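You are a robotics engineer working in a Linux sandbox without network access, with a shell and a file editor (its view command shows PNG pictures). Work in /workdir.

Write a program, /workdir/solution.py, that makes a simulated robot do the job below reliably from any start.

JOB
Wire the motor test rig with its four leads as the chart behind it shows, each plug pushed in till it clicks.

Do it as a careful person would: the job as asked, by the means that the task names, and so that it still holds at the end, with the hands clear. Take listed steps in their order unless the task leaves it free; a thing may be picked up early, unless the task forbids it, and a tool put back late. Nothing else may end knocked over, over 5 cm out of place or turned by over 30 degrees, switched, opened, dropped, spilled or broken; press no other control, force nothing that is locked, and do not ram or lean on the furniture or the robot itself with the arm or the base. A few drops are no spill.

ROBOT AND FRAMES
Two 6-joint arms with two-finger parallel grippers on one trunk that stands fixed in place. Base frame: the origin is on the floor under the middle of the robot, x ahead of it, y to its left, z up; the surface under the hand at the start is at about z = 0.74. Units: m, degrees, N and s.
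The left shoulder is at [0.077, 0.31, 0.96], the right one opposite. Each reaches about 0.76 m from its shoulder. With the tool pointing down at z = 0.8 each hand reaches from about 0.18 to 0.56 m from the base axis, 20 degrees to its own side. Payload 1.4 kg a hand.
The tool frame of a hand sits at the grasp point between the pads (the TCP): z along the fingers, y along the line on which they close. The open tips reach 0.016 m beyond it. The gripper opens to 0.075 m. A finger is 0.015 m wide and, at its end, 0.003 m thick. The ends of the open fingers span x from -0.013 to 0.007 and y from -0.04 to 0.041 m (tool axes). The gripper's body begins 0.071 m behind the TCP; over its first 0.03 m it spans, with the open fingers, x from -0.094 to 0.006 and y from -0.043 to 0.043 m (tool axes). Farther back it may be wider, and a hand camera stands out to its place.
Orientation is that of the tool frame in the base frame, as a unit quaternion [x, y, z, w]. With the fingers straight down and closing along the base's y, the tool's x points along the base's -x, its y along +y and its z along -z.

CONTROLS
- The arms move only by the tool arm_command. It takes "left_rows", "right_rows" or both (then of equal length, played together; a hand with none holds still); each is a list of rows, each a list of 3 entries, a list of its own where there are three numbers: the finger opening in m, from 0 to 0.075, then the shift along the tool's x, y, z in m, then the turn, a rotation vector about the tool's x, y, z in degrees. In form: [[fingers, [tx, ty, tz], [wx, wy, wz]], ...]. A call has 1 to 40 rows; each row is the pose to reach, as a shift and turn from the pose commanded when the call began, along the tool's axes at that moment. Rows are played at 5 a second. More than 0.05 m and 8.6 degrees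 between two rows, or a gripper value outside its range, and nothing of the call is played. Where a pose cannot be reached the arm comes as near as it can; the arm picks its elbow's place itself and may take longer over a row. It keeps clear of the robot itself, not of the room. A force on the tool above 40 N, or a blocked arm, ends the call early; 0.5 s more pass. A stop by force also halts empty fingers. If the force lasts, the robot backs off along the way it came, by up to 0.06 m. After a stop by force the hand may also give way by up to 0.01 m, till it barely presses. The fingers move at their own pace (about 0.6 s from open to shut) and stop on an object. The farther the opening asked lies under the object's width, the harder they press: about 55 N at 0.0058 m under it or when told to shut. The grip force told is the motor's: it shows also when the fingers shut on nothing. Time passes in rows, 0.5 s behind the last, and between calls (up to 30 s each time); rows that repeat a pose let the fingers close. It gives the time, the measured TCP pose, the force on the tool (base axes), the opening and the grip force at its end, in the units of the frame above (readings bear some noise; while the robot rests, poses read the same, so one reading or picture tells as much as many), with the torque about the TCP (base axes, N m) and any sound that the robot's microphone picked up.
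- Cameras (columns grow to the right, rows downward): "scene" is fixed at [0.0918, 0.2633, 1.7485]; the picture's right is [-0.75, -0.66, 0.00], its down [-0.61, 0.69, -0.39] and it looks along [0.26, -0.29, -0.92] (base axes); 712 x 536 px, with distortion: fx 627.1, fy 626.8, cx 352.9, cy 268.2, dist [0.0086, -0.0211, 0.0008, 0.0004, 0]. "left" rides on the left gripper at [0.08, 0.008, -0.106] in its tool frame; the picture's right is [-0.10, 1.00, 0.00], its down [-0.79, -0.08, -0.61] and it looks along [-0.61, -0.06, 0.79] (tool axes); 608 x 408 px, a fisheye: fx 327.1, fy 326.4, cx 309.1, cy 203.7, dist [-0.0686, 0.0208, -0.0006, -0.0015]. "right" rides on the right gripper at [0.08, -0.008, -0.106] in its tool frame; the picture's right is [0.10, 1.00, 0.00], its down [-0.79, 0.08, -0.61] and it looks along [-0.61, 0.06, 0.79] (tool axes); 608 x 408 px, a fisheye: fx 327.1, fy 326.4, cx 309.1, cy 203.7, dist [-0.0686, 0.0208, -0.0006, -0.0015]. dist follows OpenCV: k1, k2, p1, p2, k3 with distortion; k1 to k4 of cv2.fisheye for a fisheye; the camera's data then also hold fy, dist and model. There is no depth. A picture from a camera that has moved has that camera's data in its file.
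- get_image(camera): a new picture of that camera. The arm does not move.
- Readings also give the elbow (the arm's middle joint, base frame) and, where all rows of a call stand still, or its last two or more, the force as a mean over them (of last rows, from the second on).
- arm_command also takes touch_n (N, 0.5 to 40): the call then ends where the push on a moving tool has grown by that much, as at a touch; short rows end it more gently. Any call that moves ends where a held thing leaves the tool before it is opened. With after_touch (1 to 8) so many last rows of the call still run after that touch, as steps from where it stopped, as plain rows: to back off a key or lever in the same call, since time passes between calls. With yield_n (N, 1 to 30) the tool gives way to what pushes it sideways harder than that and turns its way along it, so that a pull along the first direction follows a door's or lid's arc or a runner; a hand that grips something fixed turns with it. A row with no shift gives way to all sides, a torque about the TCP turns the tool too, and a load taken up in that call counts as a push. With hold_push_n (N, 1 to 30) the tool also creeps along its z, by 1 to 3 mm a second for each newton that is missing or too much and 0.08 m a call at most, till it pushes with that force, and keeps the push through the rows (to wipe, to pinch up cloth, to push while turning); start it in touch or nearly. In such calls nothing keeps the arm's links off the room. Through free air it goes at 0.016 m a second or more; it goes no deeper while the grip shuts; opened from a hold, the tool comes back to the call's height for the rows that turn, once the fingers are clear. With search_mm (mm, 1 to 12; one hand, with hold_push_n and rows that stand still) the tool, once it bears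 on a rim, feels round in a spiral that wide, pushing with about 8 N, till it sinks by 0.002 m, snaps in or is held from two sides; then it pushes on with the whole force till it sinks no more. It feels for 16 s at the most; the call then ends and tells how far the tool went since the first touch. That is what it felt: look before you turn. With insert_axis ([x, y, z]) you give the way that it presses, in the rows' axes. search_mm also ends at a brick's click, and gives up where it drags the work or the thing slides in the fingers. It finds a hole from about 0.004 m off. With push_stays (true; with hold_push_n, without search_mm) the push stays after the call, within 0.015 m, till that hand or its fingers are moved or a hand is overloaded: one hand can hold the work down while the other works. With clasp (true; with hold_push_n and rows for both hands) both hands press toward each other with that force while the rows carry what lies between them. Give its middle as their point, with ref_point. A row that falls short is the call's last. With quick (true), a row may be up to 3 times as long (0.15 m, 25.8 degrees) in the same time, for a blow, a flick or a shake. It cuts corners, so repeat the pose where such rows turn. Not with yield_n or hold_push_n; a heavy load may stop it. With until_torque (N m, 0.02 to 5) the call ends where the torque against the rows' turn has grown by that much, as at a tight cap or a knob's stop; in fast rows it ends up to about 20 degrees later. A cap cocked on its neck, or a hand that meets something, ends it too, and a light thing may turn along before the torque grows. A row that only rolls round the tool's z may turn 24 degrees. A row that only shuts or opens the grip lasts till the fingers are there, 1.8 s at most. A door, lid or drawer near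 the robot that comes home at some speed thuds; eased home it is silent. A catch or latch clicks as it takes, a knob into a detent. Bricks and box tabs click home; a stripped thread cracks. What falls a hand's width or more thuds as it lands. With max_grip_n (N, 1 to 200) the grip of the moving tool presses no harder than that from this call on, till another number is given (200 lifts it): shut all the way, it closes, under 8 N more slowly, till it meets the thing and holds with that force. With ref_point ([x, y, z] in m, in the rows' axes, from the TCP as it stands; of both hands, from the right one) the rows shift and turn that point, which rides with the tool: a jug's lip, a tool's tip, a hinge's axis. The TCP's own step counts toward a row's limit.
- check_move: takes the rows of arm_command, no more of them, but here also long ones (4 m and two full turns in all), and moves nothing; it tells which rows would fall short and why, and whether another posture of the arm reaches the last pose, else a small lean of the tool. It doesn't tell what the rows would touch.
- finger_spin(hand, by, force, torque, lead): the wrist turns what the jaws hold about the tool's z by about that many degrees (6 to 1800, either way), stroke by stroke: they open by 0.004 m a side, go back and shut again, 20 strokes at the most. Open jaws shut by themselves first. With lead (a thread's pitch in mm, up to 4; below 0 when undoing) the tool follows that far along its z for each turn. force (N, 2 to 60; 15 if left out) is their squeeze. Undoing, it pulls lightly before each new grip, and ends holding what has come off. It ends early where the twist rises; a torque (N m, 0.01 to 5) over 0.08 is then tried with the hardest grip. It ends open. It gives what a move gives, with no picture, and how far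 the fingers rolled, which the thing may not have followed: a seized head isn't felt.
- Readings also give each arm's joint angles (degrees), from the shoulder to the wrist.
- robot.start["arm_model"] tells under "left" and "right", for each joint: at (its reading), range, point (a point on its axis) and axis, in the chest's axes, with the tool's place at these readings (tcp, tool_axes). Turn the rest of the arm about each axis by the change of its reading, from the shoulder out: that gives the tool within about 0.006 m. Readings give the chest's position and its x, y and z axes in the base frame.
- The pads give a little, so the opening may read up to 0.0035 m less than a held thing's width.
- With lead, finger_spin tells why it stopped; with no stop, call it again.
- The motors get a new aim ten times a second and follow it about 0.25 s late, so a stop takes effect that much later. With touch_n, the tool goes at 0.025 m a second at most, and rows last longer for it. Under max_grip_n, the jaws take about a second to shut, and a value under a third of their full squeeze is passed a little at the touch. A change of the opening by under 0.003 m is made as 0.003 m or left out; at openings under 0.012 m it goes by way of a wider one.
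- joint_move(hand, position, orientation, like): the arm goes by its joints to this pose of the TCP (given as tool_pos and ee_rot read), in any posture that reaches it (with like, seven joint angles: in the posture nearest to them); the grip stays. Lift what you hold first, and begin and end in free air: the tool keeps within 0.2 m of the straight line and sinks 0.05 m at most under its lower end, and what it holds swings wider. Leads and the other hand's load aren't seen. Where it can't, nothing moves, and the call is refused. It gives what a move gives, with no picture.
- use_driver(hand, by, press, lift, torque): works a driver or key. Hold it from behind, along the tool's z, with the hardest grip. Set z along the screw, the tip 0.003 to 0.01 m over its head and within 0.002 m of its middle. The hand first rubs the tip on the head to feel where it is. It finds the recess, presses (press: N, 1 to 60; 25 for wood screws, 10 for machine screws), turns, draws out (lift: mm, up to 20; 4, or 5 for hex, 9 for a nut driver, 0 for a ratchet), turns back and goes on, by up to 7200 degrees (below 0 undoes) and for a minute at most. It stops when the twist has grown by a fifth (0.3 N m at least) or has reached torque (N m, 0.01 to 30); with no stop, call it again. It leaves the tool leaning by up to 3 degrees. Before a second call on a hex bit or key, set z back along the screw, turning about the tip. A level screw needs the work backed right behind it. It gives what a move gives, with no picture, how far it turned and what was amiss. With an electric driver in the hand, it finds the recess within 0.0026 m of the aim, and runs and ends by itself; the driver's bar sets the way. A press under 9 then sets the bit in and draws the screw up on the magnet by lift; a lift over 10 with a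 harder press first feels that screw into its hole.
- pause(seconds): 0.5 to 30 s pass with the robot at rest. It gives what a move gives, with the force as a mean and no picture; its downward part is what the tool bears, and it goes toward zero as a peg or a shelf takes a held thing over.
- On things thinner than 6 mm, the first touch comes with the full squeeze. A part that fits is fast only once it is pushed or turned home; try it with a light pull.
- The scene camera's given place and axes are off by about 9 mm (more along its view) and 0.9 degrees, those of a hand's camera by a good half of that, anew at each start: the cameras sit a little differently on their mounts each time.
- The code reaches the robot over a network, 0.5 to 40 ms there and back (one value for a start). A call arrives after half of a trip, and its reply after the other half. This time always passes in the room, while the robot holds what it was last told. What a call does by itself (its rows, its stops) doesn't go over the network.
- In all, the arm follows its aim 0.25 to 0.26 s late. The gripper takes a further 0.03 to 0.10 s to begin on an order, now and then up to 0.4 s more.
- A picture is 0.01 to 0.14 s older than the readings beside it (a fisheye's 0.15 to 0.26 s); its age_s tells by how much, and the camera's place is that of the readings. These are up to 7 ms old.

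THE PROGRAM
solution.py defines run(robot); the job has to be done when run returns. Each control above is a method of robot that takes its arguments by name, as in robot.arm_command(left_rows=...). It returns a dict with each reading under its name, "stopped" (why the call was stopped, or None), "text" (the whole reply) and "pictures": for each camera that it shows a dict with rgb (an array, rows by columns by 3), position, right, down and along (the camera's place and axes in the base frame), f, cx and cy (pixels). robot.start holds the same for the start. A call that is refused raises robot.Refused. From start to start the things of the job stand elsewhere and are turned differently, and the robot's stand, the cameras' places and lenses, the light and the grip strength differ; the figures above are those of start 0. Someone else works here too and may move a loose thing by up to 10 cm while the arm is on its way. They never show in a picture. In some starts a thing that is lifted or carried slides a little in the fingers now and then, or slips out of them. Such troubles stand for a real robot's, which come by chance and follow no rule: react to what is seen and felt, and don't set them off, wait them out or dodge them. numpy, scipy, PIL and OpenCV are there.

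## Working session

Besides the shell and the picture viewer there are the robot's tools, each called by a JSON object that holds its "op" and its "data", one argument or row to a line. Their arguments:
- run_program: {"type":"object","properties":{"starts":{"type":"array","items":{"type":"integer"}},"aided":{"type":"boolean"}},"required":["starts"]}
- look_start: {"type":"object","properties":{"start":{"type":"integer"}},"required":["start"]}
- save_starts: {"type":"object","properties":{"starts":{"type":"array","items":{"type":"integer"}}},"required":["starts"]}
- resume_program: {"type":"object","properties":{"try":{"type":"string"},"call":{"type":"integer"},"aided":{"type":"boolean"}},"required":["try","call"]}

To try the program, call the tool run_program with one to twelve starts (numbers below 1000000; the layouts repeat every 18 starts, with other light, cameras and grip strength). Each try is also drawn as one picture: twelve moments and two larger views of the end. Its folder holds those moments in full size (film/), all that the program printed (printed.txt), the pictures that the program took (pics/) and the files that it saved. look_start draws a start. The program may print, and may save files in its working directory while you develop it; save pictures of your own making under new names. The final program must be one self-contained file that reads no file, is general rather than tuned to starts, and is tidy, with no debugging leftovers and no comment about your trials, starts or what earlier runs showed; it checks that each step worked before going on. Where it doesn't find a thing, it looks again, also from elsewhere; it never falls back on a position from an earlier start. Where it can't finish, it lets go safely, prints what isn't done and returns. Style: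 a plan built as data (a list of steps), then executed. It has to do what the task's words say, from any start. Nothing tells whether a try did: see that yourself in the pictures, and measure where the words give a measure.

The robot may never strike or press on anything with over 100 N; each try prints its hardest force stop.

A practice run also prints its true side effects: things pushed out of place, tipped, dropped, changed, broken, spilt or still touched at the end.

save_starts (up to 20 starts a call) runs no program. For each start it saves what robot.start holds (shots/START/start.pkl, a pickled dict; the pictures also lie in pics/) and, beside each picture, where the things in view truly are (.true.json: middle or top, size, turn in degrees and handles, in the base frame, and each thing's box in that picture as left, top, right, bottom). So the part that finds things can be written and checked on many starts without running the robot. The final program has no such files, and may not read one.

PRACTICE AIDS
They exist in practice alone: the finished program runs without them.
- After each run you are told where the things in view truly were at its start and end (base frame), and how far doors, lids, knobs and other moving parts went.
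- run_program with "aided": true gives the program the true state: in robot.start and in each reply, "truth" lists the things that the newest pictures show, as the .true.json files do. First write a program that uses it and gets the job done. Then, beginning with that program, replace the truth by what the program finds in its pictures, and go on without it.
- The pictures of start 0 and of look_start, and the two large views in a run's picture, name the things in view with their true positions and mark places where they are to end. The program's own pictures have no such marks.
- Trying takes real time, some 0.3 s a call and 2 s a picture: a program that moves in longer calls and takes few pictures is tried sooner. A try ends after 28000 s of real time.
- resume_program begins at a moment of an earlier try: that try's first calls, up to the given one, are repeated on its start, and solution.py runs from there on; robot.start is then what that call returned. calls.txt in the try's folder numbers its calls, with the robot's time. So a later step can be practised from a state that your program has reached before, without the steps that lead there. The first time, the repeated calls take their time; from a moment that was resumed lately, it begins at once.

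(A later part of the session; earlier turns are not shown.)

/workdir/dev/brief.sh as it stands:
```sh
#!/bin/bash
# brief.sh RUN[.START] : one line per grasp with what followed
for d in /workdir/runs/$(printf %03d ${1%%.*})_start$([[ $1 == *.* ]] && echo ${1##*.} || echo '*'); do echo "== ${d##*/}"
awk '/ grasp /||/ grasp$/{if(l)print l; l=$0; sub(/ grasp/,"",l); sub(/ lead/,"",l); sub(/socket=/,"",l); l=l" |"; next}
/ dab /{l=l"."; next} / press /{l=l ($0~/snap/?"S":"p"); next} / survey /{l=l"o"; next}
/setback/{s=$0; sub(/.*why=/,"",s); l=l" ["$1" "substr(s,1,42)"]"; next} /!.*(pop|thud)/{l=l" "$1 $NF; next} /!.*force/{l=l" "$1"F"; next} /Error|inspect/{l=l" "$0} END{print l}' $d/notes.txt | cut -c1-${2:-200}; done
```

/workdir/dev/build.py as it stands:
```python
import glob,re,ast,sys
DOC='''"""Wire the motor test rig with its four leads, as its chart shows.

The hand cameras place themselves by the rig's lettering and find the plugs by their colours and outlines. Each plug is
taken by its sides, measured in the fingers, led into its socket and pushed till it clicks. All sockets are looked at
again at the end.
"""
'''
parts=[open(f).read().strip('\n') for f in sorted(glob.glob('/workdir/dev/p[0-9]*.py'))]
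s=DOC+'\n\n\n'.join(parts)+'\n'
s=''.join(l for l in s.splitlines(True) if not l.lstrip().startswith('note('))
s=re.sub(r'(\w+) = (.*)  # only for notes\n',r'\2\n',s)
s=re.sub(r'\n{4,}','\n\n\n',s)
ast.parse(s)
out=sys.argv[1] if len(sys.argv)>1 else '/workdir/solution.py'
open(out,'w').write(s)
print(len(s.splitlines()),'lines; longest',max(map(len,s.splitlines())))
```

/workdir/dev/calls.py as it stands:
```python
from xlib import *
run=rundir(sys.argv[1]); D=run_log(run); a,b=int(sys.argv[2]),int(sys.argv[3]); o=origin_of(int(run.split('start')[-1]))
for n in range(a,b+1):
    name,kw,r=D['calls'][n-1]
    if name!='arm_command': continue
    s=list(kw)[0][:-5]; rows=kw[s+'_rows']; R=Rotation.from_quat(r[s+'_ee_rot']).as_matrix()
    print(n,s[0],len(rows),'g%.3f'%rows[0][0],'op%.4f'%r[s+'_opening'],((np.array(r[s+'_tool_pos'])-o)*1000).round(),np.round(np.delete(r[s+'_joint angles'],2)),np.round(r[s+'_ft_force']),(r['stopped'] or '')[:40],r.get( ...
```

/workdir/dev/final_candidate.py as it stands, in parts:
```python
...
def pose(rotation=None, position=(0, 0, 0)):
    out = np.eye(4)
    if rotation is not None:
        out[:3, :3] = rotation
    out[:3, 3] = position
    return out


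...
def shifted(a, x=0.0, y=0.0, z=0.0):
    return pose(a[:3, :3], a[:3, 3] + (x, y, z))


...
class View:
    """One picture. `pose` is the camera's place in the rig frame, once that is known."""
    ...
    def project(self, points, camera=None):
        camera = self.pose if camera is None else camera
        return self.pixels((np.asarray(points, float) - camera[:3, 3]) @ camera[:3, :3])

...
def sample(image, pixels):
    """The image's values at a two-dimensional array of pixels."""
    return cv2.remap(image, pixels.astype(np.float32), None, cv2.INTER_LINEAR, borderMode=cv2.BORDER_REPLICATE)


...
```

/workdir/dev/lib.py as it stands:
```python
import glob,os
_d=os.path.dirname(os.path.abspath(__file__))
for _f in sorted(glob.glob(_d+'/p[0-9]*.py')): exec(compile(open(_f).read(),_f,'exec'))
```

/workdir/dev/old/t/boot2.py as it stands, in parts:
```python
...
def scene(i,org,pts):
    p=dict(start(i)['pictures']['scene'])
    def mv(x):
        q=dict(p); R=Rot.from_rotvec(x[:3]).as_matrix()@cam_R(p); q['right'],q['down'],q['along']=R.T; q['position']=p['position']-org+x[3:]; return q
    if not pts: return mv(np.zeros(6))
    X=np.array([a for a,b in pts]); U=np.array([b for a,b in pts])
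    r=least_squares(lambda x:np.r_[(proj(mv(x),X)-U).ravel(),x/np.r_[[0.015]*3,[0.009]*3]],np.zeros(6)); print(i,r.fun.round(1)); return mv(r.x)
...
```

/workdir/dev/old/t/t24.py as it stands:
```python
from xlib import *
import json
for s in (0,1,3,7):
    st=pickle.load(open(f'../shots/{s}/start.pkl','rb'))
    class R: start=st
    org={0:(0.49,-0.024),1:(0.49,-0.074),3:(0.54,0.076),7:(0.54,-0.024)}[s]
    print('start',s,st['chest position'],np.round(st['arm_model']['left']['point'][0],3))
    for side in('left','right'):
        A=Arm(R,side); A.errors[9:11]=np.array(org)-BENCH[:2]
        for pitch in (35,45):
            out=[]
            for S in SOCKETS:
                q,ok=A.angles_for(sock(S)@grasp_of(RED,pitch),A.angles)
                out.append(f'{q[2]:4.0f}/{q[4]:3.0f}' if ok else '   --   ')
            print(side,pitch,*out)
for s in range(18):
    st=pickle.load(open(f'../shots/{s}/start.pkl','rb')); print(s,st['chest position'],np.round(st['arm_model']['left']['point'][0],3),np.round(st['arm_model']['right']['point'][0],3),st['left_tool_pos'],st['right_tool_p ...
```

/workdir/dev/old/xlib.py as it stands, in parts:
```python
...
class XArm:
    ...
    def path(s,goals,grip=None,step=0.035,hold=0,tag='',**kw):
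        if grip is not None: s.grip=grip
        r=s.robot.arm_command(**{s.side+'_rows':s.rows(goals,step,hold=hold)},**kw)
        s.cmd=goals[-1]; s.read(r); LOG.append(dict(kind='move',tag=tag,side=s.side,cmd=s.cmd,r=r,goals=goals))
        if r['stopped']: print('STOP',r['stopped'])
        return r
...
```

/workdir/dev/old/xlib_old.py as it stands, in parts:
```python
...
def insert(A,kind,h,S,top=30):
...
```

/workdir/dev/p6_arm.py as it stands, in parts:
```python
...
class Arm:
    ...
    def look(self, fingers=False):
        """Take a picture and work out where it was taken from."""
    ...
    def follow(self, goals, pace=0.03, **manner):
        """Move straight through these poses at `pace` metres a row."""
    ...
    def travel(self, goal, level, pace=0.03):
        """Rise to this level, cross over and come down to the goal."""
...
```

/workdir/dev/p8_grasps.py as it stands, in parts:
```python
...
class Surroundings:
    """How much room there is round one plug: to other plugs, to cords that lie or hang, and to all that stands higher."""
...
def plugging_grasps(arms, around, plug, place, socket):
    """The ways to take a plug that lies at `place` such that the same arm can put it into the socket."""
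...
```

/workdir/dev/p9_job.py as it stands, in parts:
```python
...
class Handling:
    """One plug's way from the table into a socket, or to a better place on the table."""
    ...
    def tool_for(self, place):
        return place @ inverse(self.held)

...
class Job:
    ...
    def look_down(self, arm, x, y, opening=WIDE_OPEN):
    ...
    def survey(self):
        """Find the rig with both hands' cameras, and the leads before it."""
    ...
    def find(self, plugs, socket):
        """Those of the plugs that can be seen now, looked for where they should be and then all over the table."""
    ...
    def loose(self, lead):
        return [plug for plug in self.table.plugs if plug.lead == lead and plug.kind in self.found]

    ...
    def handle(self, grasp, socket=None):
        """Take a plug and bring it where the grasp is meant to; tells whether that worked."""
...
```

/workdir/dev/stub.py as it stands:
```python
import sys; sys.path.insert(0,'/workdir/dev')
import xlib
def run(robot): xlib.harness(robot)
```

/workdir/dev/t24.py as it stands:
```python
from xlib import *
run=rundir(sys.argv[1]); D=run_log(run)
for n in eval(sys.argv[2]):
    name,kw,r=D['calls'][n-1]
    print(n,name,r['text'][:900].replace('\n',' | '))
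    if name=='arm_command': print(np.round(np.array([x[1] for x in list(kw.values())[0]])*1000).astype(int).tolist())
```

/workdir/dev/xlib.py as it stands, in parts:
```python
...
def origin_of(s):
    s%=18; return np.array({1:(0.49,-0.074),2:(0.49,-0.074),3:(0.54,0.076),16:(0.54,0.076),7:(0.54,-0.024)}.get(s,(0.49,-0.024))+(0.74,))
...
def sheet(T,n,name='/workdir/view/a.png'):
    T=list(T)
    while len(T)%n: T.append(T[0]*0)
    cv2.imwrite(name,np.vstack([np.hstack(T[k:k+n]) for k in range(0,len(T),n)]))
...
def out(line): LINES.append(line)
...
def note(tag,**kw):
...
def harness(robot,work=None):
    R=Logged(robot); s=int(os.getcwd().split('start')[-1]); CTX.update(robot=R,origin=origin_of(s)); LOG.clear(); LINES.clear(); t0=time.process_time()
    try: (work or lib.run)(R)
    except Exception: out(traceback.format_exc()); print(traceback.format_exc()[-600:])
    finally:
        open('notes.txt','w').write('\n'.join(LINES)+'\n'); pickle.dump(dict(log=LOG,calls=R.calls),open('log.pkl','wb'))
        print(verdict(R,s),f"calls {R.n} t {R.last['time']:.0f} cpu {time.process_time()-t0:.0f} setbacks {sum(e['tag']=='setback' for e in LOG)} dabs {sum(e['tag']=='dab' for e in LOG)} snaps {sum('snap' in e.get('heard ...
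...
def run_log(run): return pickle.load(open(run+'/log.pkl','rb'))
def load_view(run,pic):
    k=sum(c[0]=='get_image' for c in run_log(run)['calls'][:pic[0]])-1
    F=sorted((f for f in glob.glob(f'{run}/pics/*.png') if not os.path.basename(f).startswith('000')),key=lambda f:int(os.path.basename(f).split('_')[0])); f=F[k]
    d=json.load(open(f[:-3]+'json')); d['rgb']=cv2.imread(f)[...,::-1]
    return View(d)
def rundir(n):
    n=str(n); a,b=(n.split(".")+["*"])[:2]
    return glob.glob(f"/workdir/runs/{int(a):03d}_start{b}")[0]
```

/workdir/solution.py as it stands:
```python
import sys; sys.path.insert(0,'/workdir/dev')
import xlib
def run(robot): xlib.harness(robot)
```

```bash
cd /workdir/dev; ./brief.sh 28 220 | grep -e "==" -e "\[" -e "p\.\+p" ; python build.py; wc /workdir/solution.py; head -30 /workdir/solution.py
```

```text
== 028_start39
== 028_start40
212 power left at(-101,-191,-64) H38/-24 op41 as0 en0 c0.20 DRIVER POWER |....p....pSpoooooo 279 inspect gaps=-0.3 -0.2 -0.5 -0.3 -0.9 -0.8 0.1 -0.3
== 028_start42
== 028_start44
241 power right at(-82,-160,10) H32/-23 op41 as0 en0 c0.29 METER OUT |....p...pSpo
== 028_start48
212 power right at(-85,-171,-6) H32/-23 op41 as0 en0 c0.28 METER OUT | [223 the right arm was stopped]o
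== 028_start49
211 power right at(-81,-163,5) H32/-23 op34 as0 en0 c0.29 METER OUT |....p..pSpo
== 028_start52
31 power right at(-72,-150,-2) H25/-20 op41 as0 enNone c0.94 to(-72,-169,-1) room | [42 the right arm was stopped]o
66 motor left at(-45,167,3) H44/-24 op41 as0 enNone c0.58 STAND IN | !75F [75 the left arm was stopped]o
1833 lines; longest 131
 1833 10854 90838 /workdir/solution.py
"""Wire the motor test rig with its four leads, as its chart shows.

The hand cameras place themselves by the rig's lettering and find the plugs by their colours and outlines. Each plug is
taken by its sides, measured in the fingers, led into its socket and pushed till it clicks. All sockets are looked at
again at the end.
"""
import re
from dataclasses import dataclass, replace
from functools import lru_cache
from itertools import product

import cv2
import numpy as np
from scipy.linalg import block_diag
from scipy.optimize import linear_sum_assignment
from scipy.sparse import csr_matrix
from scipy.sparse.csgraph import dijkstra
from scipy.spatial import ConvexHull
from scipy.spatial.transform import Rotation


# ---------------------------------------------------------------- poses

def pose(rotation=None, position=(0, 0, 0)):
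    out = np.eye(4)
    if rotation is not None:
        out[:3, :3] = rotation
    out[:3, 3] = position
    return out
```

{"op": "run_program", "data": {
  "starts": [54,56]
}}

```text
start 54: the program ran to its end; ended at 602 s after 344 calls; force stops 0; side effects: none; picture: runs/029_start54/film.png
truly, at the start (base frame, m): red lead middle [0.333, 0.035, 0.743]; red lead plug middle [0.436, 0.068, 0.745], turned -87.0 degrees; red lead plug middle [0.438, 0.01, 0.745], turned -87.0 degrees; red lead middle [0.285, -0.237, 0.743]; red lead plug middle [0.392, -0.221, 0.745], turned -97.0 degrees; red lead plug middle [0.385, -0.279, 0.745], turned -97.0 degrees; blue lead middle [0.269, -0.138, 0.743]; blue lead plug middle [0.37, -0.094, 0.746], turned -82.0 degrees; blue lead plug middle [0.379, -0.152, 0.746], turned -82.0 degrees; black lead middle [0.272, 0.209, 0.743]; black lead plug middle [0.38, 0.202, 0.745], turned -110.0 degrees; black lead plug middle [0.361, 0.147, 0.745], turned -109.0 degrees; arm board middle [0.397, -0.425, 0.748], turned -90.0 degrees; orange motor arm middle [0.3, -0.423, 0.771], turned -88.0 degrees; blue motor arm middle [0.365, -0.423, 0.771], turned -89.0 degrees; orange motor arm middle [0.429, -0.423, 0.771], turned -91.0 degrees
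truly, at the end (base frame, m): red lead middle [0.377, 0.118, 0.768]; red lead plug middle [0.477, 0.185, 0.782], turned -90.0 degrees; red lead plug middle [0.477, 0.051, 0.782], turned -90.0 degrees; red lead middle [0.375, -0.052, 0.771]; red lead plug middle [0.477, 0.001, 0.782], turned -89.0 degrees; red lead plug middle [0.477, -0.104, 0.782], turned -90.0 degrees; blue lead middle [0.379, 0.03, 0.77]; blue lead plug middle [0.479, 0.11, 0.782], turned -90.0 degrees; blue lead plug middle [0.479, -0.054, 0.782], turned -91.0 degrees; black lead middle [0.374, -0.192, 0.768]; black lead plug middle [0.477, -0.154, 0.782], turned -90.0 degrees; black lead plug middle [0.477, -0.23, 0.782], turned -90.0 degrees; orange motor arm middle [0.3, -0.423, 0.771], turned -88.0 degrees; blue motor arm middle [0.365, -0.423, 0.771], turned -89.0 degrees; orange motor arm middle [0.429, -0.423, 0.771], turned -91.0 degrees; arm board middle [0.397, -0.425, 0.748], turned -90.0 degrees

start 56: the program ran to its end; ended at 588 s after 328 calls; force stops 0; side effects: none; picture: runs/029_start56/film.png
truly, at the start (base frame, m): red lead middle [0.271, 0.01, 0.743]; red lead plug middle [0.379, 0.015, 0.745], turned -102.0 degrees; red lead plug middle [0.368, -0.037, 0.745], turned -100.0 degrees; red lead middle [0.25, -0.212, 0.743]; red lead plug middle [0.356, -0.23, 0.745], turned -115.0 degrees; red lead plug middle [0.331, -0.283, 0.745], turned -115.0 degrees; blue lead middle [0.29, -0.077, 0.743]; blue lead plug middle [0.397, -0.107, 0.746], turned -119.0 degrees; blue lead plug middle [0.366, -0.156, 0.746], turned -122.0 degrees; black lead middle [0.315, 0.134, 0.743]; black lead plug middle [0.42, 0.159, 0.745], turned -92.0 degrees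; black lead plug middle [0.418, 0.101, 0.745], turned -92.0 degrees; arm board middle [0.397, -0.475, 0.748], turned -90.0 degrees; orange motor arm middle [0.3, -0.473, 0.771], turned -88.0 degrees; blue motor arm middle [0.365, -0.473, 0.771], turned -89.0 degrees; orange motor arm middle [0.429, -0.473, 0.771], turned -91.0 degrees
truly, at the end (base frame, m): red lead middle [0.377, 0.068, 0.768]; red lead plug middle [0.477, 0.135, 0.782], turned -89.0 degrees; red lead plug middle [0.477, 0.001, 0.782], turned -90.0 degrees; red lead middle [0.374, -0.102, 0.774]; red lead plug middle [0.477, -0.049, 0.782], turned -90.0 degrees; red lead plug middle [0.477, -0.154, 0.783], turned -90.0 degrees; blue lead middle [0.379, -0.02, 0.769]; blue lead plug middle [0.479, 0.06, 0.782], turned -90.0 degrees; blue lead plug middle [0.479, -0.104, 0.782], turned -90.0 degrees; black lead middle [0.374, -0.242, 0.77]; black lead plug middle [0.477, -0.204, 0.782], turned -90.0 degrees; black lead plug middle [0.477, -0.28, 0.782], turned -90.0 degrees; orange motor arm middle [0.3, -0.473, 0.771], turned -88.0 degrees; blue motor arm middle [0.365, -0.473, 0.771], turned -89.0 degrees; arm board middle [0.397, -0.475, 0.748], turned -90.0 degrees; orange motor arm middle [0.429, -0.473, 0.771], turned -91.0 degrees
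```

```bash
cd /workdir/dev; cp /workdir/solution.py old/solution_029.py; cp stub.py ../solution.py; mkdir -p old/v029; cp p[0-9]*.py old/v029/; python calls.py 28.48 214 226 | cut -c1-220; python t24.py 28.48 "[223]" | cut -c1-900; python calls.py 28.52 33 44 | cut -c1-200; python calls.py 28.52 68 77 | cut -c1-200; awk '$1>=66 && $1<=76' /workdir/runs/028_start52/notes.txt | cut -c1-170
```

```text
215 r 10 g0.004 op0.0042 [-106. -166.   31.] [ 23.  21. 138.  -8. 105.  24.] [1. 0. 4.]  
216 r 2 g0.004 op0.0042 [-106. -167.   30.] [ 23.  21. 138.  -8. 105.  24.] [1. 0. 3.]  
217 r 4 g0.041 op0.0413 [-106. -168.   29.] [ 23.  22. 138.  -8. 105.  24.] [-1. -0.  3.]  
218 r 3 g0.041 op0.0413 [-107. -168.   27.] [ 23.  22. 138.  -8. 105.  24.] [1. 1. 3.]  
220 r 6 g0.041 op0.0413 [-109. -168.   15.] [ 23.  24. 138. -11. 105.  24.] [-0.  0.  5.]  
222 r 4 g0.000 op0.0196 [-108. -168.   15.] [ 23.  24. 138. -11. 104.  24.] [-0.  1.  4.]  
223 r 8 g0.000 op0.0000 [ -89. -167.   48.] [ 22.  20. 132.  -2. 104.  23.] [-1.  0.  0.] stopped in row 7 (right hand): the held  
224 r 4 g0.034 op0.0339 [ -88. -167.   48.] [ 22.  20. 132.  -2. 104.  23.] [-0.  0.  0.]  
225 r 5 g0.034 op0.0339 [ -92. -167.   97.] [ 22.  12. 129.  10. 104.  23.] [ 1. -1. -5.]  
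226 r 13 g0.070 op0.0700 [-155. -173.  236.] [18. 14. 90. 76. 89. 16.] [-6. -1. -2.]  
223 arm_command time: 394.7 | left_tool_pos: [0.2805, 0.4498, 0.9934] | left_ee_rot: [0.011, 1.0, -0.015, -0.005] | left_ft_force: [-0.6, -0.3, -0.4] | left_mean force: [-2.59, -1.29, -1.26] | left_wrist_torque: [-0.03, -0.04, 0.02] | left_opening: 0.0252 | left_gripper_force: 0.0 | left_joint angles: [-30.0, 8.1, 0.0, 93.1, 80.2, 88.9, -31.4] | left_elbow: [0.1089, 0.328, 1.2211] | right_tool_pos: [0.4014, -0.1911, 0.7882] | right_ee_rot: [0.039, 0.96, -0.018, 0.275] | right_ft_force: [-0.6, 0.3, 0.1] | right_mean force: [-1.19, 0.42, -4.36] | right_wrist_torque: [-0.01, 0.0, -0.01] | right_opening: 0.0 | right_gripper_force: 40.5 | right_joint angles: [21.7, 20.3, 0.0, 132.4, -1.6, 104.3, 22.6] | right_elbow: [0.164, -0.259, 1.2079] | right joints allow a turn about the tool's z of: [90.0, -150.0] | chest position: [-0.0, -0.0, 0.9601] | chest axes: [[1.0, 0.0, 0.0], [0.0, 1.0, 0.0], [
[[-24, 8, -10], [-34, 8, -12], [-43, 8, -13], [-47, 8, -21], [-51, 8, -29], [-51, 8, -29], [-51, 8, -29], [-51, 8, -29]]
34 r 7 g0.041 op0.0410 [ -99. -145.   36.] [ 32.  39. 101.  18. 101.  32.] [-1.  1.  4.]  
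35 r 3 g0.041 op0.0410 [ -92. -144.   38.] [ 32.  40. 100.  18. 101.  32.] [-7. -4.  2.]  
36 r 3 g0.041 op0.0410 [ -91. -142.   37.] [ 32.  40. 100.  17. 101.  32.] [1. 0. 4.]  
38 r 6 g0.041 op0.0410 [ -95. -145.   19.] [ 32.  42. 100.  16. 101.  32.] [-3. -1.  5.]  
40 r 4 g0.000 op0.0200 [ -94. -145.   19.] [ 32.  42. 100.  15. 101.  32.] [0. 1. 4.]  
41 r 9 g0.000 op0.0200 [-115. -146.   53.] [ 34.  35. 104.  20. 102.  34.] [ 3.  1. -4.]  
42 r 10 g0.000 op0.0000 [ -93. -168.   60.] [ 30.  34. 104.  18. 101.  30.] [0. 1. 0.] stopped in row 5 (right hand): the held  
43 r 4 g0.034 op0.0340 [ -94. -168.   60.] [ 30.  34. 104.  18. 101.  30.] [0. 0. 1.]  
44 r 5 g0.034 op0.0340 [-104. -170.  106.] [ 30.  28. 102.  28. 101.  30.] [-0. -1. -4.]  
69 l 6 g0.041 op0.0413 [-69. 166.  37.] [ 10.  28. 135. -28.  99.  14.] [0. 0. 5.]  
70 l 3 g0.041 op0.0413 [-55. 162.  45.] [ 11.  28. 132. -28. 100.  14.] [-6.  2.  2.]  
72 l 8 g0.041 op0.0413 [-67. 163.  23.] [ 11.  32. 134. -31. 100.  14.] [1. 2. 3.]  
74 l 5 g0.041 op0.0413 [-72. 164.  29.] [ 11.  30. 135. -30. 100.  14.] [ 5.  0. -4.]  
75 l 5 g0.041 op0.0410 [-73. 164.  21.] [ 11.  31. 135. -31. 100.  14.] [-1.  0.  3.] stopped in row 4 (left hand): the force  
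76 l 4 g0.041 op0.0410 [-73. 164.  21.] [ 11.  31. 135. -31. 100.  14.] [-1.  1.  2.]  
77 l 5 g0.041 op0.0413 [-75. 163.  74.] [ 11.  20. 135. -21. 100.  14.] [ 4.  0. -4.]  
66 survey m13 mot(-48,225,3) mot(-45,167,3) pow(-88,-224,1) pow(-82,-165,0) sig(-109,-41,25) sig(-84,-94,26) sup(-68,66,-1) sup(-71,9,-1)
66 grasp motor lead left at(-45,167,3) H44/-24 op41 as0 enNone c0.58 socket=STAND IN
68 lying m10 moved[-0.7 -0.7  0.6] [-0.4  0.2 -0.3] tool[ 0.2  3.  -0.3] [-6.9  3.4 56.5] T[-0.2 -0.2 -0.3] -0 90 sh0.98
71 lying m7 moved[ 0.4 -0.2  0.1] [ 0.2 -0.  -0.2] tool[-0.  -1.8 -0.2] [14.3 -1.5 24.4] T[ 0.  -0.3 -0.5] -0 90 sh0.98
73 lying m6 moved[ 0.1 -0.1 -0.1] [0.  0.2 0. ] tool[ 0.  -0.1 -0.1] [2.5 0.  1.8] T[ 0.  -0.1 -0.4] -0 90 sh0.98
75 setback why=the left arm was stopped
```

```bash
cd /workdir/dev; ./brief.sh 26.1 200 | head -20; python show.py 26.1 "[4,8,30,50,60,90]" full
```

```text
== 026_start1
oooooo
20 power right at(-88,-213,23) H0/-15 op41 as0 enNone c1.01 to(-86,-161,14) room |oo
40 motor right at(-56,182,38) H32/-23 op29 as0 enNone c0.88 STAND IN | [56 something keeps the fingers from getting d]o
61 motor right at(-56,182,39) H38/-24 op29 as0 enNone c0.58 STAND IN |.pSpo
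89 motor right at(-67,-92,39) H32/-23 op29 as0 enNone c0.87 DRIVER MOTOR |..ppSpoo
122 supply left at(-35,27,24) H38/-24 op41 as0 enNone c0.23 SUPPLY OUT |...p...p....p..p...p....p...p..p.p....p..p...p...p [265 the plug didn't go into SUPPLY OUT]oo
275 supply left at(-38,24,17) H32/-23 op41 as0 enNone c0.20 SUPPLY OUT | [289 the fingers don't hold the plug as they sh]oo
295 supply left at(-43,23,24) H38/-24 op41 as0 enNone c0.28 SUPPLY OUT | [311 the fingers don't hold the plug as they sh]oo
319 supply left at(-34,36,36) H38/-24 op41 as0 enNone c1.19 SUPPLY OUT | [333 something keeps the fingers from getting d]oo
339 supply left at(-36,34,35) H32/-23 op41 as0 enNone c1.26 SUPPLY OUT | [353 something keeps the fingers from getting d]oo
359 supply left at(-36,33,36) H38/-24 op41 as0 enNone c1.21 SUPPLY OUT | [374 something keeps the fingers from getting d]oo
380 supply left at(-37,29,34) H38/-24 op41 as0 enNone c1.15 METER IN | [394 something keeps the fingers from getting d]oo
400 supply right at(-42,29,36) H32/-23 op41 as0 enNone c1.21 METER IN | [416 something keeps the fingers from getting d]o
420 supply left at(-40,26,31) H38/-24 op41 as0 enNone c1.10 METER IN | [435 something keeps the fingers from getting d]oo
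441 supply right at(-43,26,33) H25/-44 op16 as0 enNone c1.87 to(-86,140,33) METER IN | [453 the fingers don't hold the plug as they sh]o
457 supply left at(-44,27,31) H44/-24 op41 as0 enNone c1.15 METER IN | [472 something keeps the fingers from getting d]o
476 supply left at(-39,-12,-12) H38/-24 op41 as0 enNone c1.04 METER IN |..pSpo
507 signal left at(-52,-77,-11) H38/-24 op32 as0 enNone c0.09 THROTTLE OUT |...pSpo
541 signal left at(-97,-66,-59) H38/-24 op32 as0 enNone c0.22 DRIVER SIGNAL |...pSpo
```

View /workdir/view/a.png

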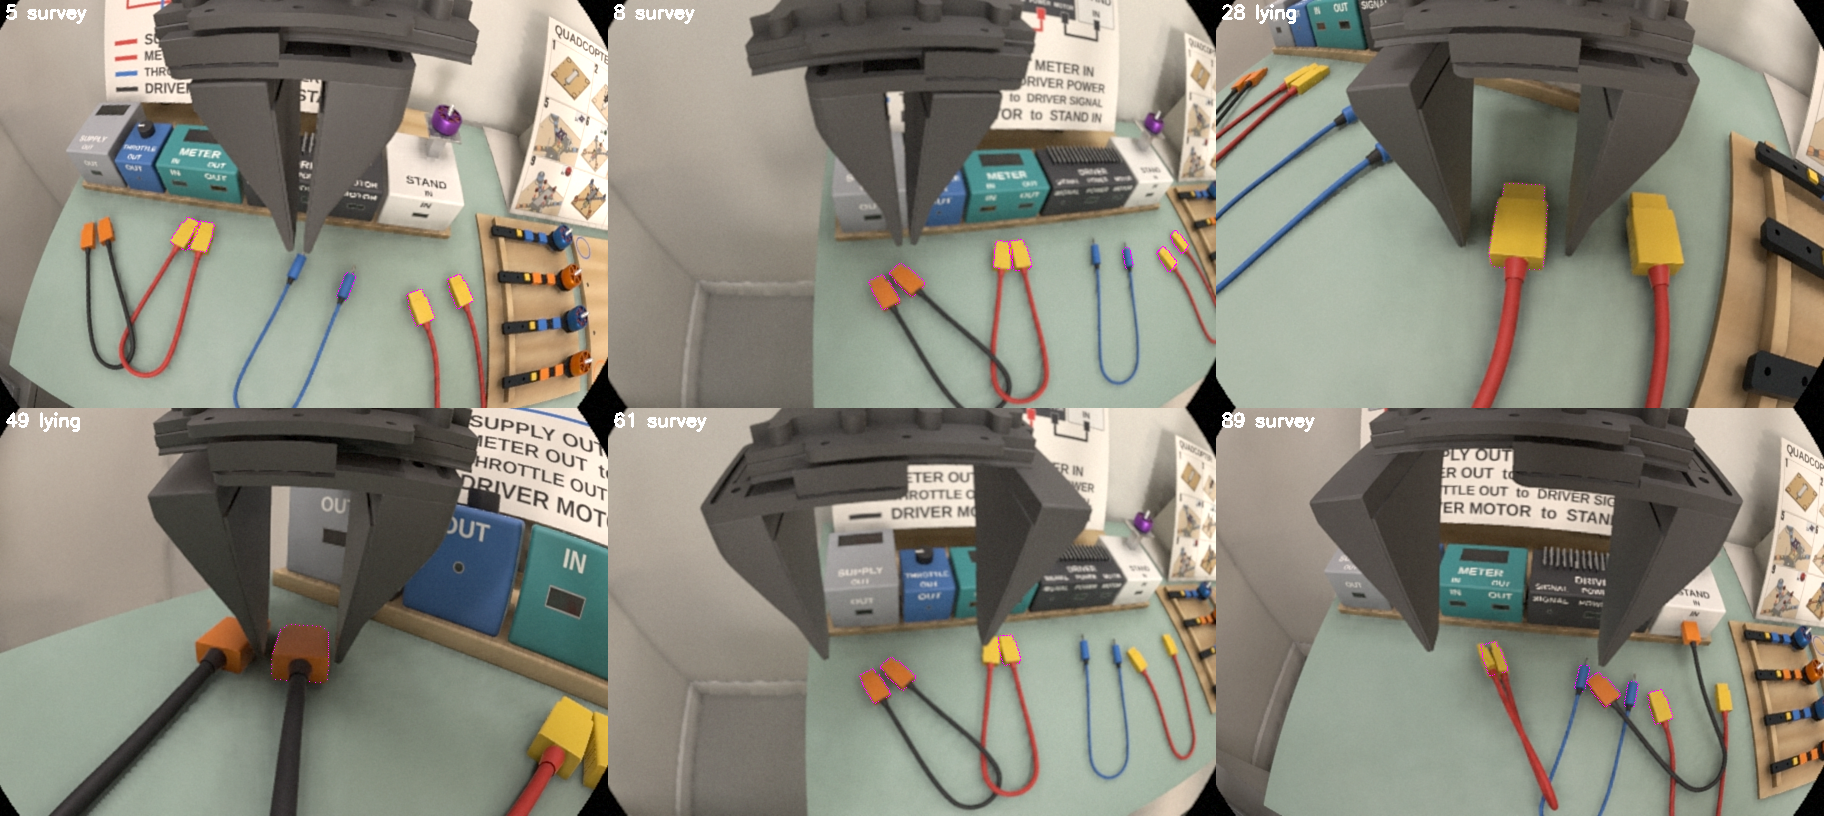

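```bash
cd /workdir/dev; awk '$1>=118 && $1<=150' /workdir/runs/026_start1/notes.txt | cut -c1-170; python show.py 26.1 "[122,126,134,140,457,476,507,575,660]" full; tail -12 /workdir/runs/026_start1/notes.txt | cut -c1-150
```

```text
120 survey m10 sig(-50,-76,-13) sup(-39,27,25)
122 survey m6 sig(-49,-77,-13) sup(-35,27,24)
122 grasp supply lead left at(-35,27,24) H38/-24 op41 as0 enNone c0.23 socket=SUPPLY OUT
124 lying m10 moved[-8.   3.  -1.8] [-0.5  4.8  1.3] tool[ 3.8 -5.2  2.3] [ 1.8  2.3 61.5] T[ 7.   7.  -3.7] -90 91 sh0.36
128 lying m7 moved[-1.2 -5.8  1.8] [0.2 0.5 4.4] tool[-1.8  4.8 -1.5] [ 2.6  1.5 11.4] T[ 7.3  7.1 -0.4] -88 91 sh0.37
130 lying m6 moved[-3.7  1.7  2.7] [-8.5  0.1  5.3] tool[ 1.2 -2.8 -2.9] [ 7.8  0.1 -4.3] T[ 2.1 -6.4  4.6] 87 82 sh0.44
133 lying m8 moved[ 1.5  4.4 -0.7] [-4.5 -2.1  1.1] tool[ 1.6 -3.1  0.6] [2.6 1.2 0.6] T[-2.4 -8.4  4.5] 87 75 sh0.62
134 grip opening=0.0202
137 held m12 share=0.566 hidden=0.0111 moved[ -2.  -12.1   0.3] [1.5 0.8 4.3] T[-3.9 -4.7  4.8] 105 83
139 dry at[0.  0.1 0.2] [-11.4   1.7  -0.2]
141 dab at[0.4 1.3 0. ] [-4.5 -1.  -2.9] offset[0. 0.] miss[-1.  -3.1] m12 T[-2.5 -5.   6.1] 102 70
143 dab at[ 0.4  1.4 -0.2] [-4.4 -0.5 -1.9] offset[0. 0.] miss[-0.5 -2.1] m12 T[-2.4 -5.4  6.1] 103 70
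145 dab at[ 0.3  1.2 -0.1] [-4.7 -0.3 -0.4] offset[0. 0.] miss[-0.4 -0.6] m12 T[-2.7 -5.3  5.5] 102 70
147 press force=[15, 0, 0] heard= [ 0.2  1.2 -0.2] [-14.6  -0.2  -0.7] m12 T[-2.6 -5.2  5.3] 102 70
149 held m12 share=0.659 hidden=0 moved[-1.8 -2.  -0. ] [0.2 0.3 0.4] T[-1.4 -5.6  3.2] 100 72
683 survey m8 
683 grasp socket=SUPPLY OUT
685 survey m11 
688 survey m6 
690 survey m13 
692 survey m13 
694 survey m8 
697 survey m16 
700 survey m5 
702 survey m6 
705 survey m8 
705 grasp socket=SUPPLY OUT
```

View /workdir/view/a.png

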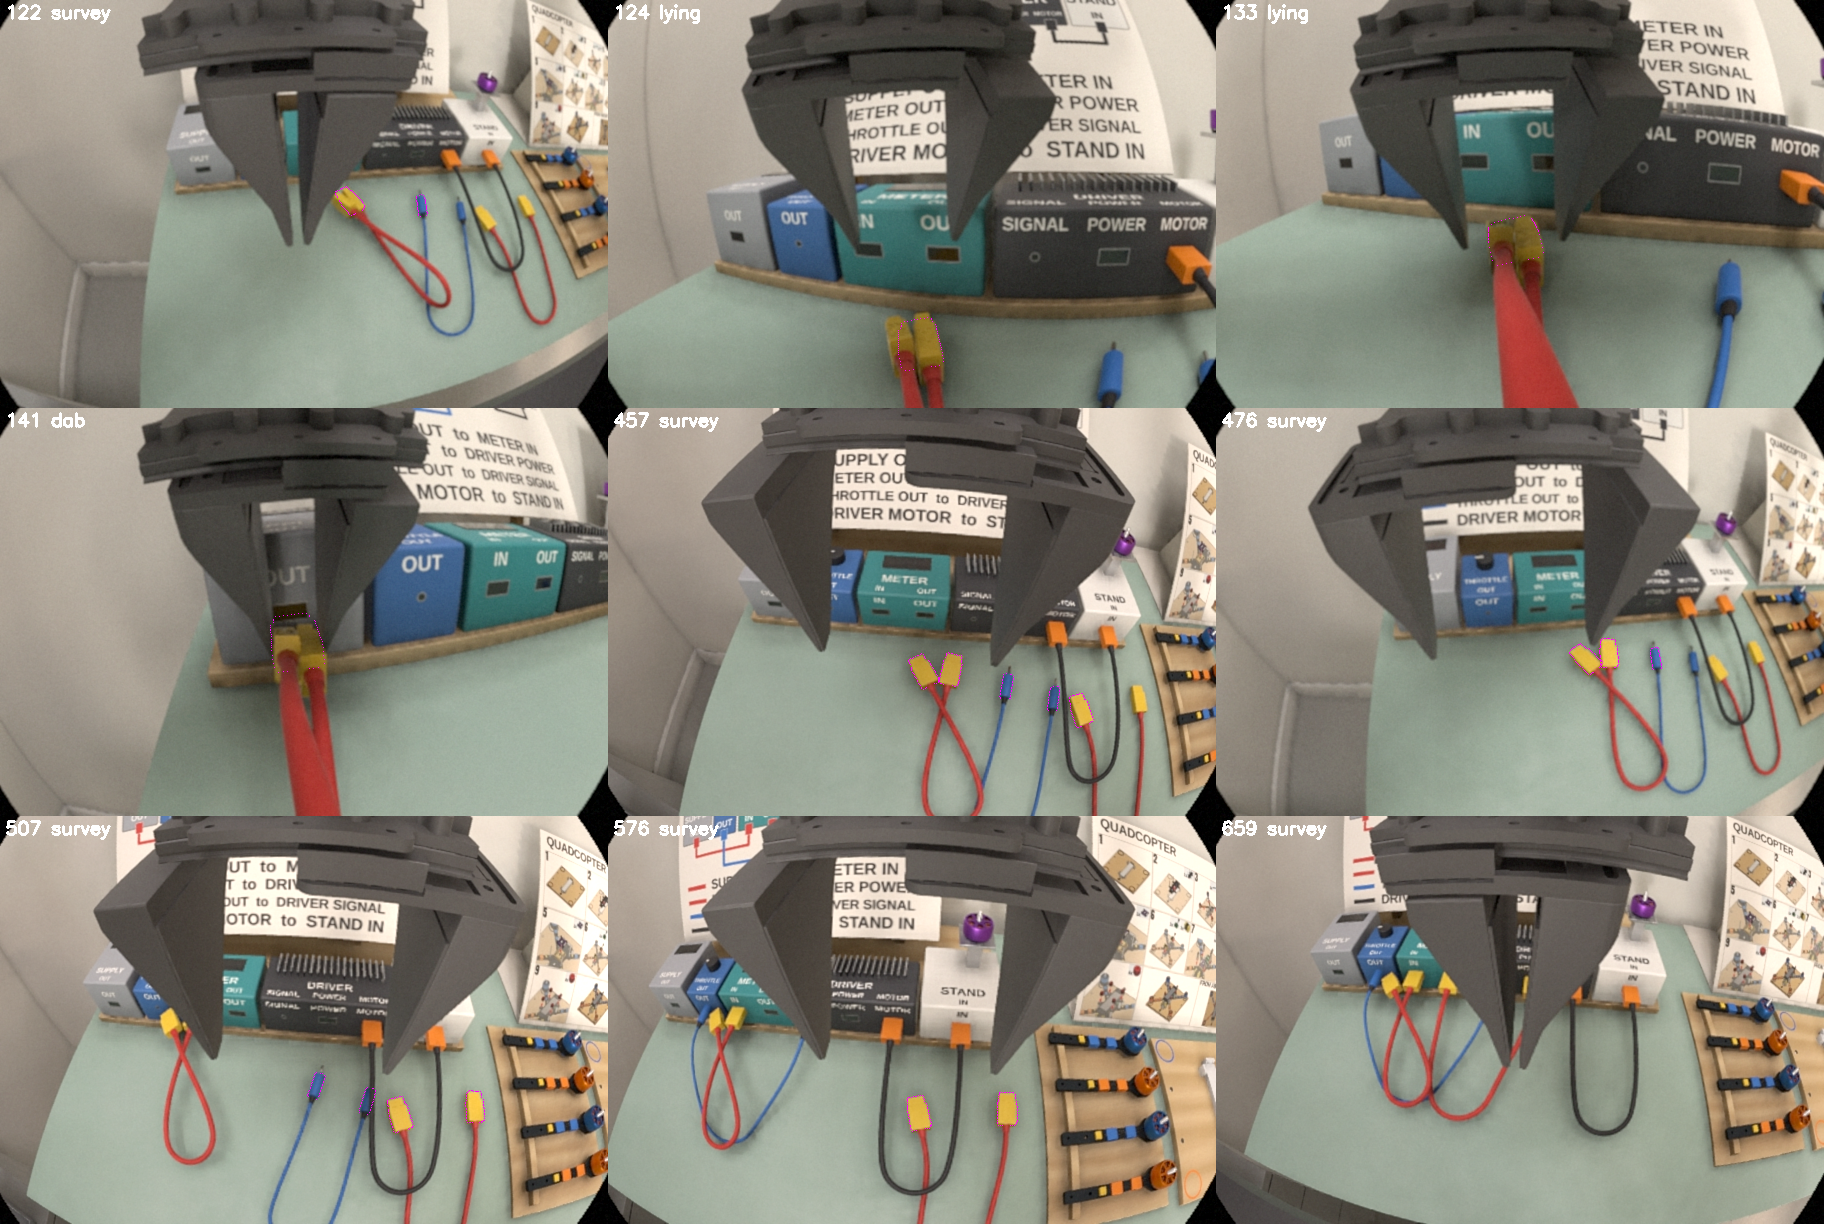

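```bash
cd /workdir/dev; cat > t26.py <<'E'
from xlib import *
T=[]
for s in range(18):
    f=f'/workdir/shots/{s}/pics/000_scene.png'
    if not os.path.exists(f): f=glob.glob(f'/workdir/shots/{s}/pics/*scene.png')[0]
    d=json.load(open(f[:-3]+'json')); d['rgb']=cv2.imread(f)[...,::-1]; v=View(d); v.pose=v.reported; o=origin_of(s)
    xs=np.arange(0.0,-0.32,-0.0016); ys=np.arange(0.32,-0.32,-0.0016); G=np.stack(np.broadcast_arrays(xs[:,None],ys[None],0.004),-1)+o
    im=np.ascontiguousarray(sample(v.rgb,v.project(G))[...,::-1]).astype(np.uint8); cv2.putText(im,str(s),(5,18),0,0.6,(255,255,255),2); T.append(im)
run=rundir('26.1'); e=[e for e in run_log(run)['log'] if e['n']==61 and 'camera' in e][0]; v=load_view(run,e['pic'])
im=np.ascontiguousarray(v.rgb[::-1,::-1,::-1]).astype(np.uint8)[325:408,310:476]; T.append(cv2.resize(im,(400,200),interpolation=cv2.INTER_CUBIC))
e=[e for e in run_log(run)['log'] if e['n']==5 and 'camera' in e][0]; v=load_view(run,e['pic'])
im=np.ascontiguousarray(v.rgb[::-1,::-1,::-1]).astype(np.uint8)[305:388,50:216]; T.append(cv2.resize(im,(400,200),interpolation=cv2.INTER_CUBIC))
sheet(T,4)
E
python t26.py
```

```text
(no output)
```

View /workdir/view/a.png

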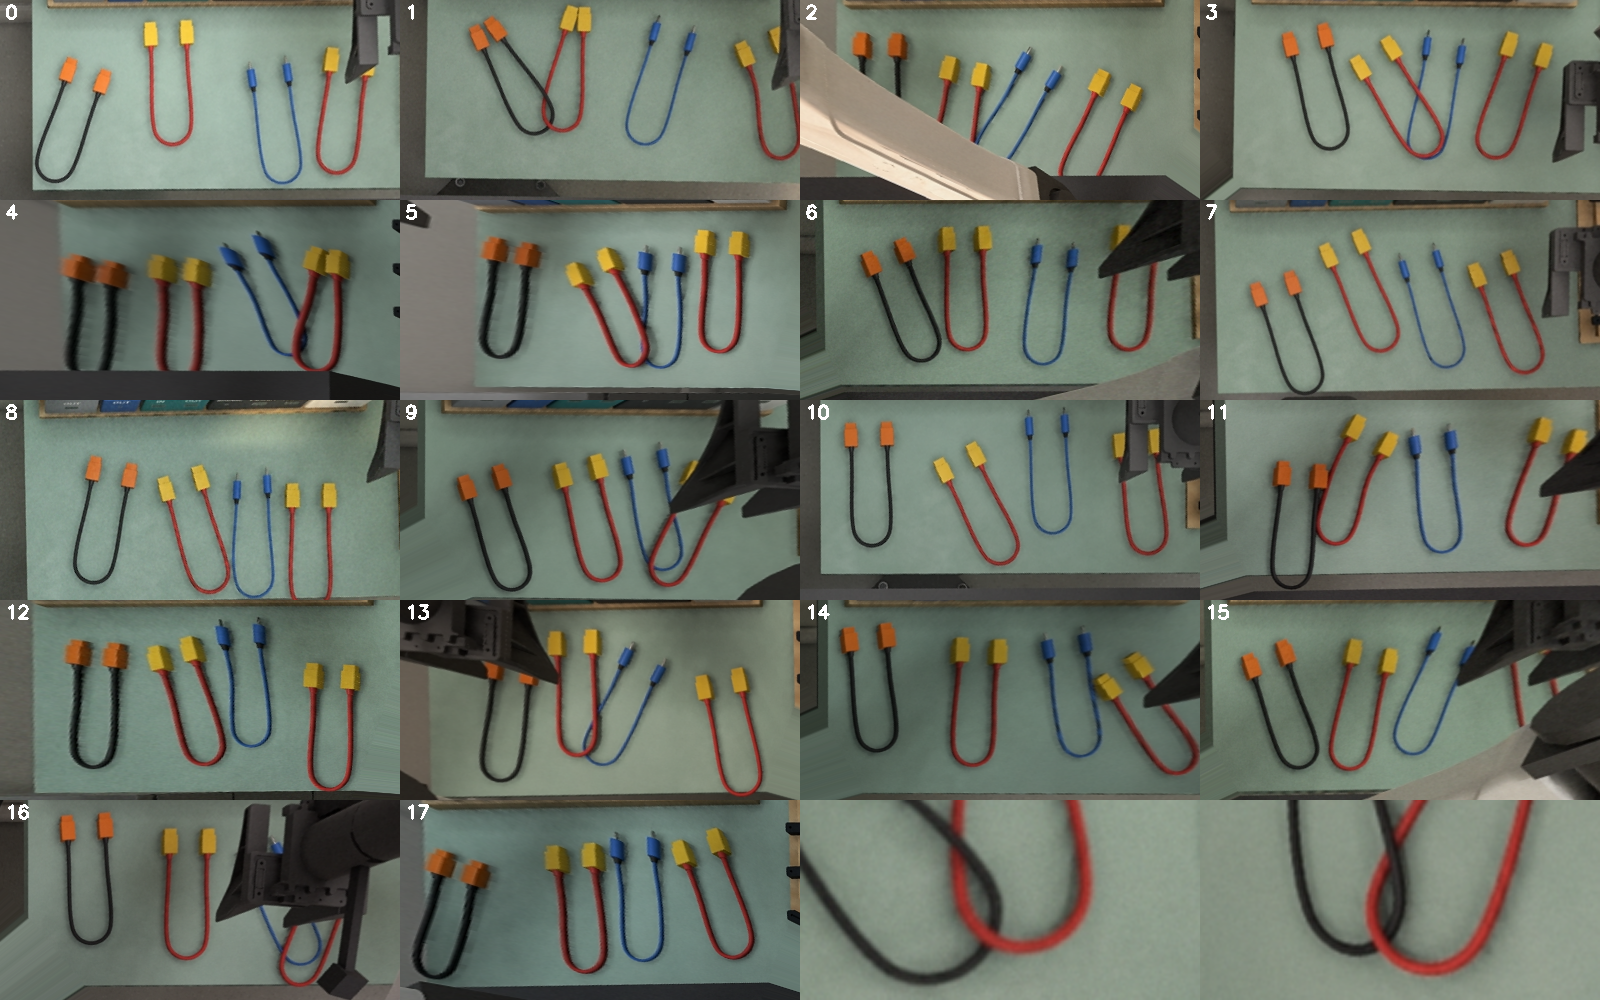

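```bash
cd /workdir/dev; cat stub.py; cat > x1.py <<'E'
from xlib import *
def work(R):
    s=int(os.getcwd().split('start')[-1]); variant=(s//18)%6
    job=Job(R); job.survey()
    plugs=sorted(job.loose('motor lead'),key=lambda p:p.pose[1,3])
    pick=plugs[1] if variant in(1,3) else plugs[0]
    def carry(self,place):
        goal=self.tool_for(place); a=self.arm; t=a.tool
        if variant in(0,3): a.follow([shifted(t,z=0.33-t[2,3]),shifted(t,z=0.33-t[2,3])],0.02); a.look(); a.follow([shifted(goal,y=0.2,z=0.22-goal[2,3])],0.02); a.travel(goal,0.22,0.02)
        if variant==1: a.travel(goal,0.22,0.02)
        if variant==2: a.travel(goal,0.07,0.015)
        if variant==4: a.follow([shifted(t,x=-0.1,z=0.04),shifted(goal,x=-0.14,y=0.1,z=0.09-goal[2,3])],0.015); a.travel(goal,0.09,0.02)
    Handling.carry=carry
    for k in range(3):
        arms=job.oriented
        gs=list(plugging_grasps(arms,Surroundings(job.table,pick),pick,pick.pose,'STAND IN'))
        if not gs: out('no grasp'); return
        g=sorted(gs,key=lambda g:g.cost)[min(k,len(gs)-1)]; note('grasp',grasp=g,socket='STAND IN')
        if job.handle(g,'STAND IN'): break
        job.find([pick],'STAND IN')
    job.look_down(job.right,-0.2,0.0,NEARLY_SHUT)
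E
cat > ../solution.py <<'E'
import sys; sys.path.insert(0,'/workdir/dev')
import xlib, x1
def run(robot): xlib.harness(robot,x1.work)
E
```

```text
import sys; sys.path.insert(0,'/workdir/dev')
import xlib
def run(robot): xlib.harness(robot)
```

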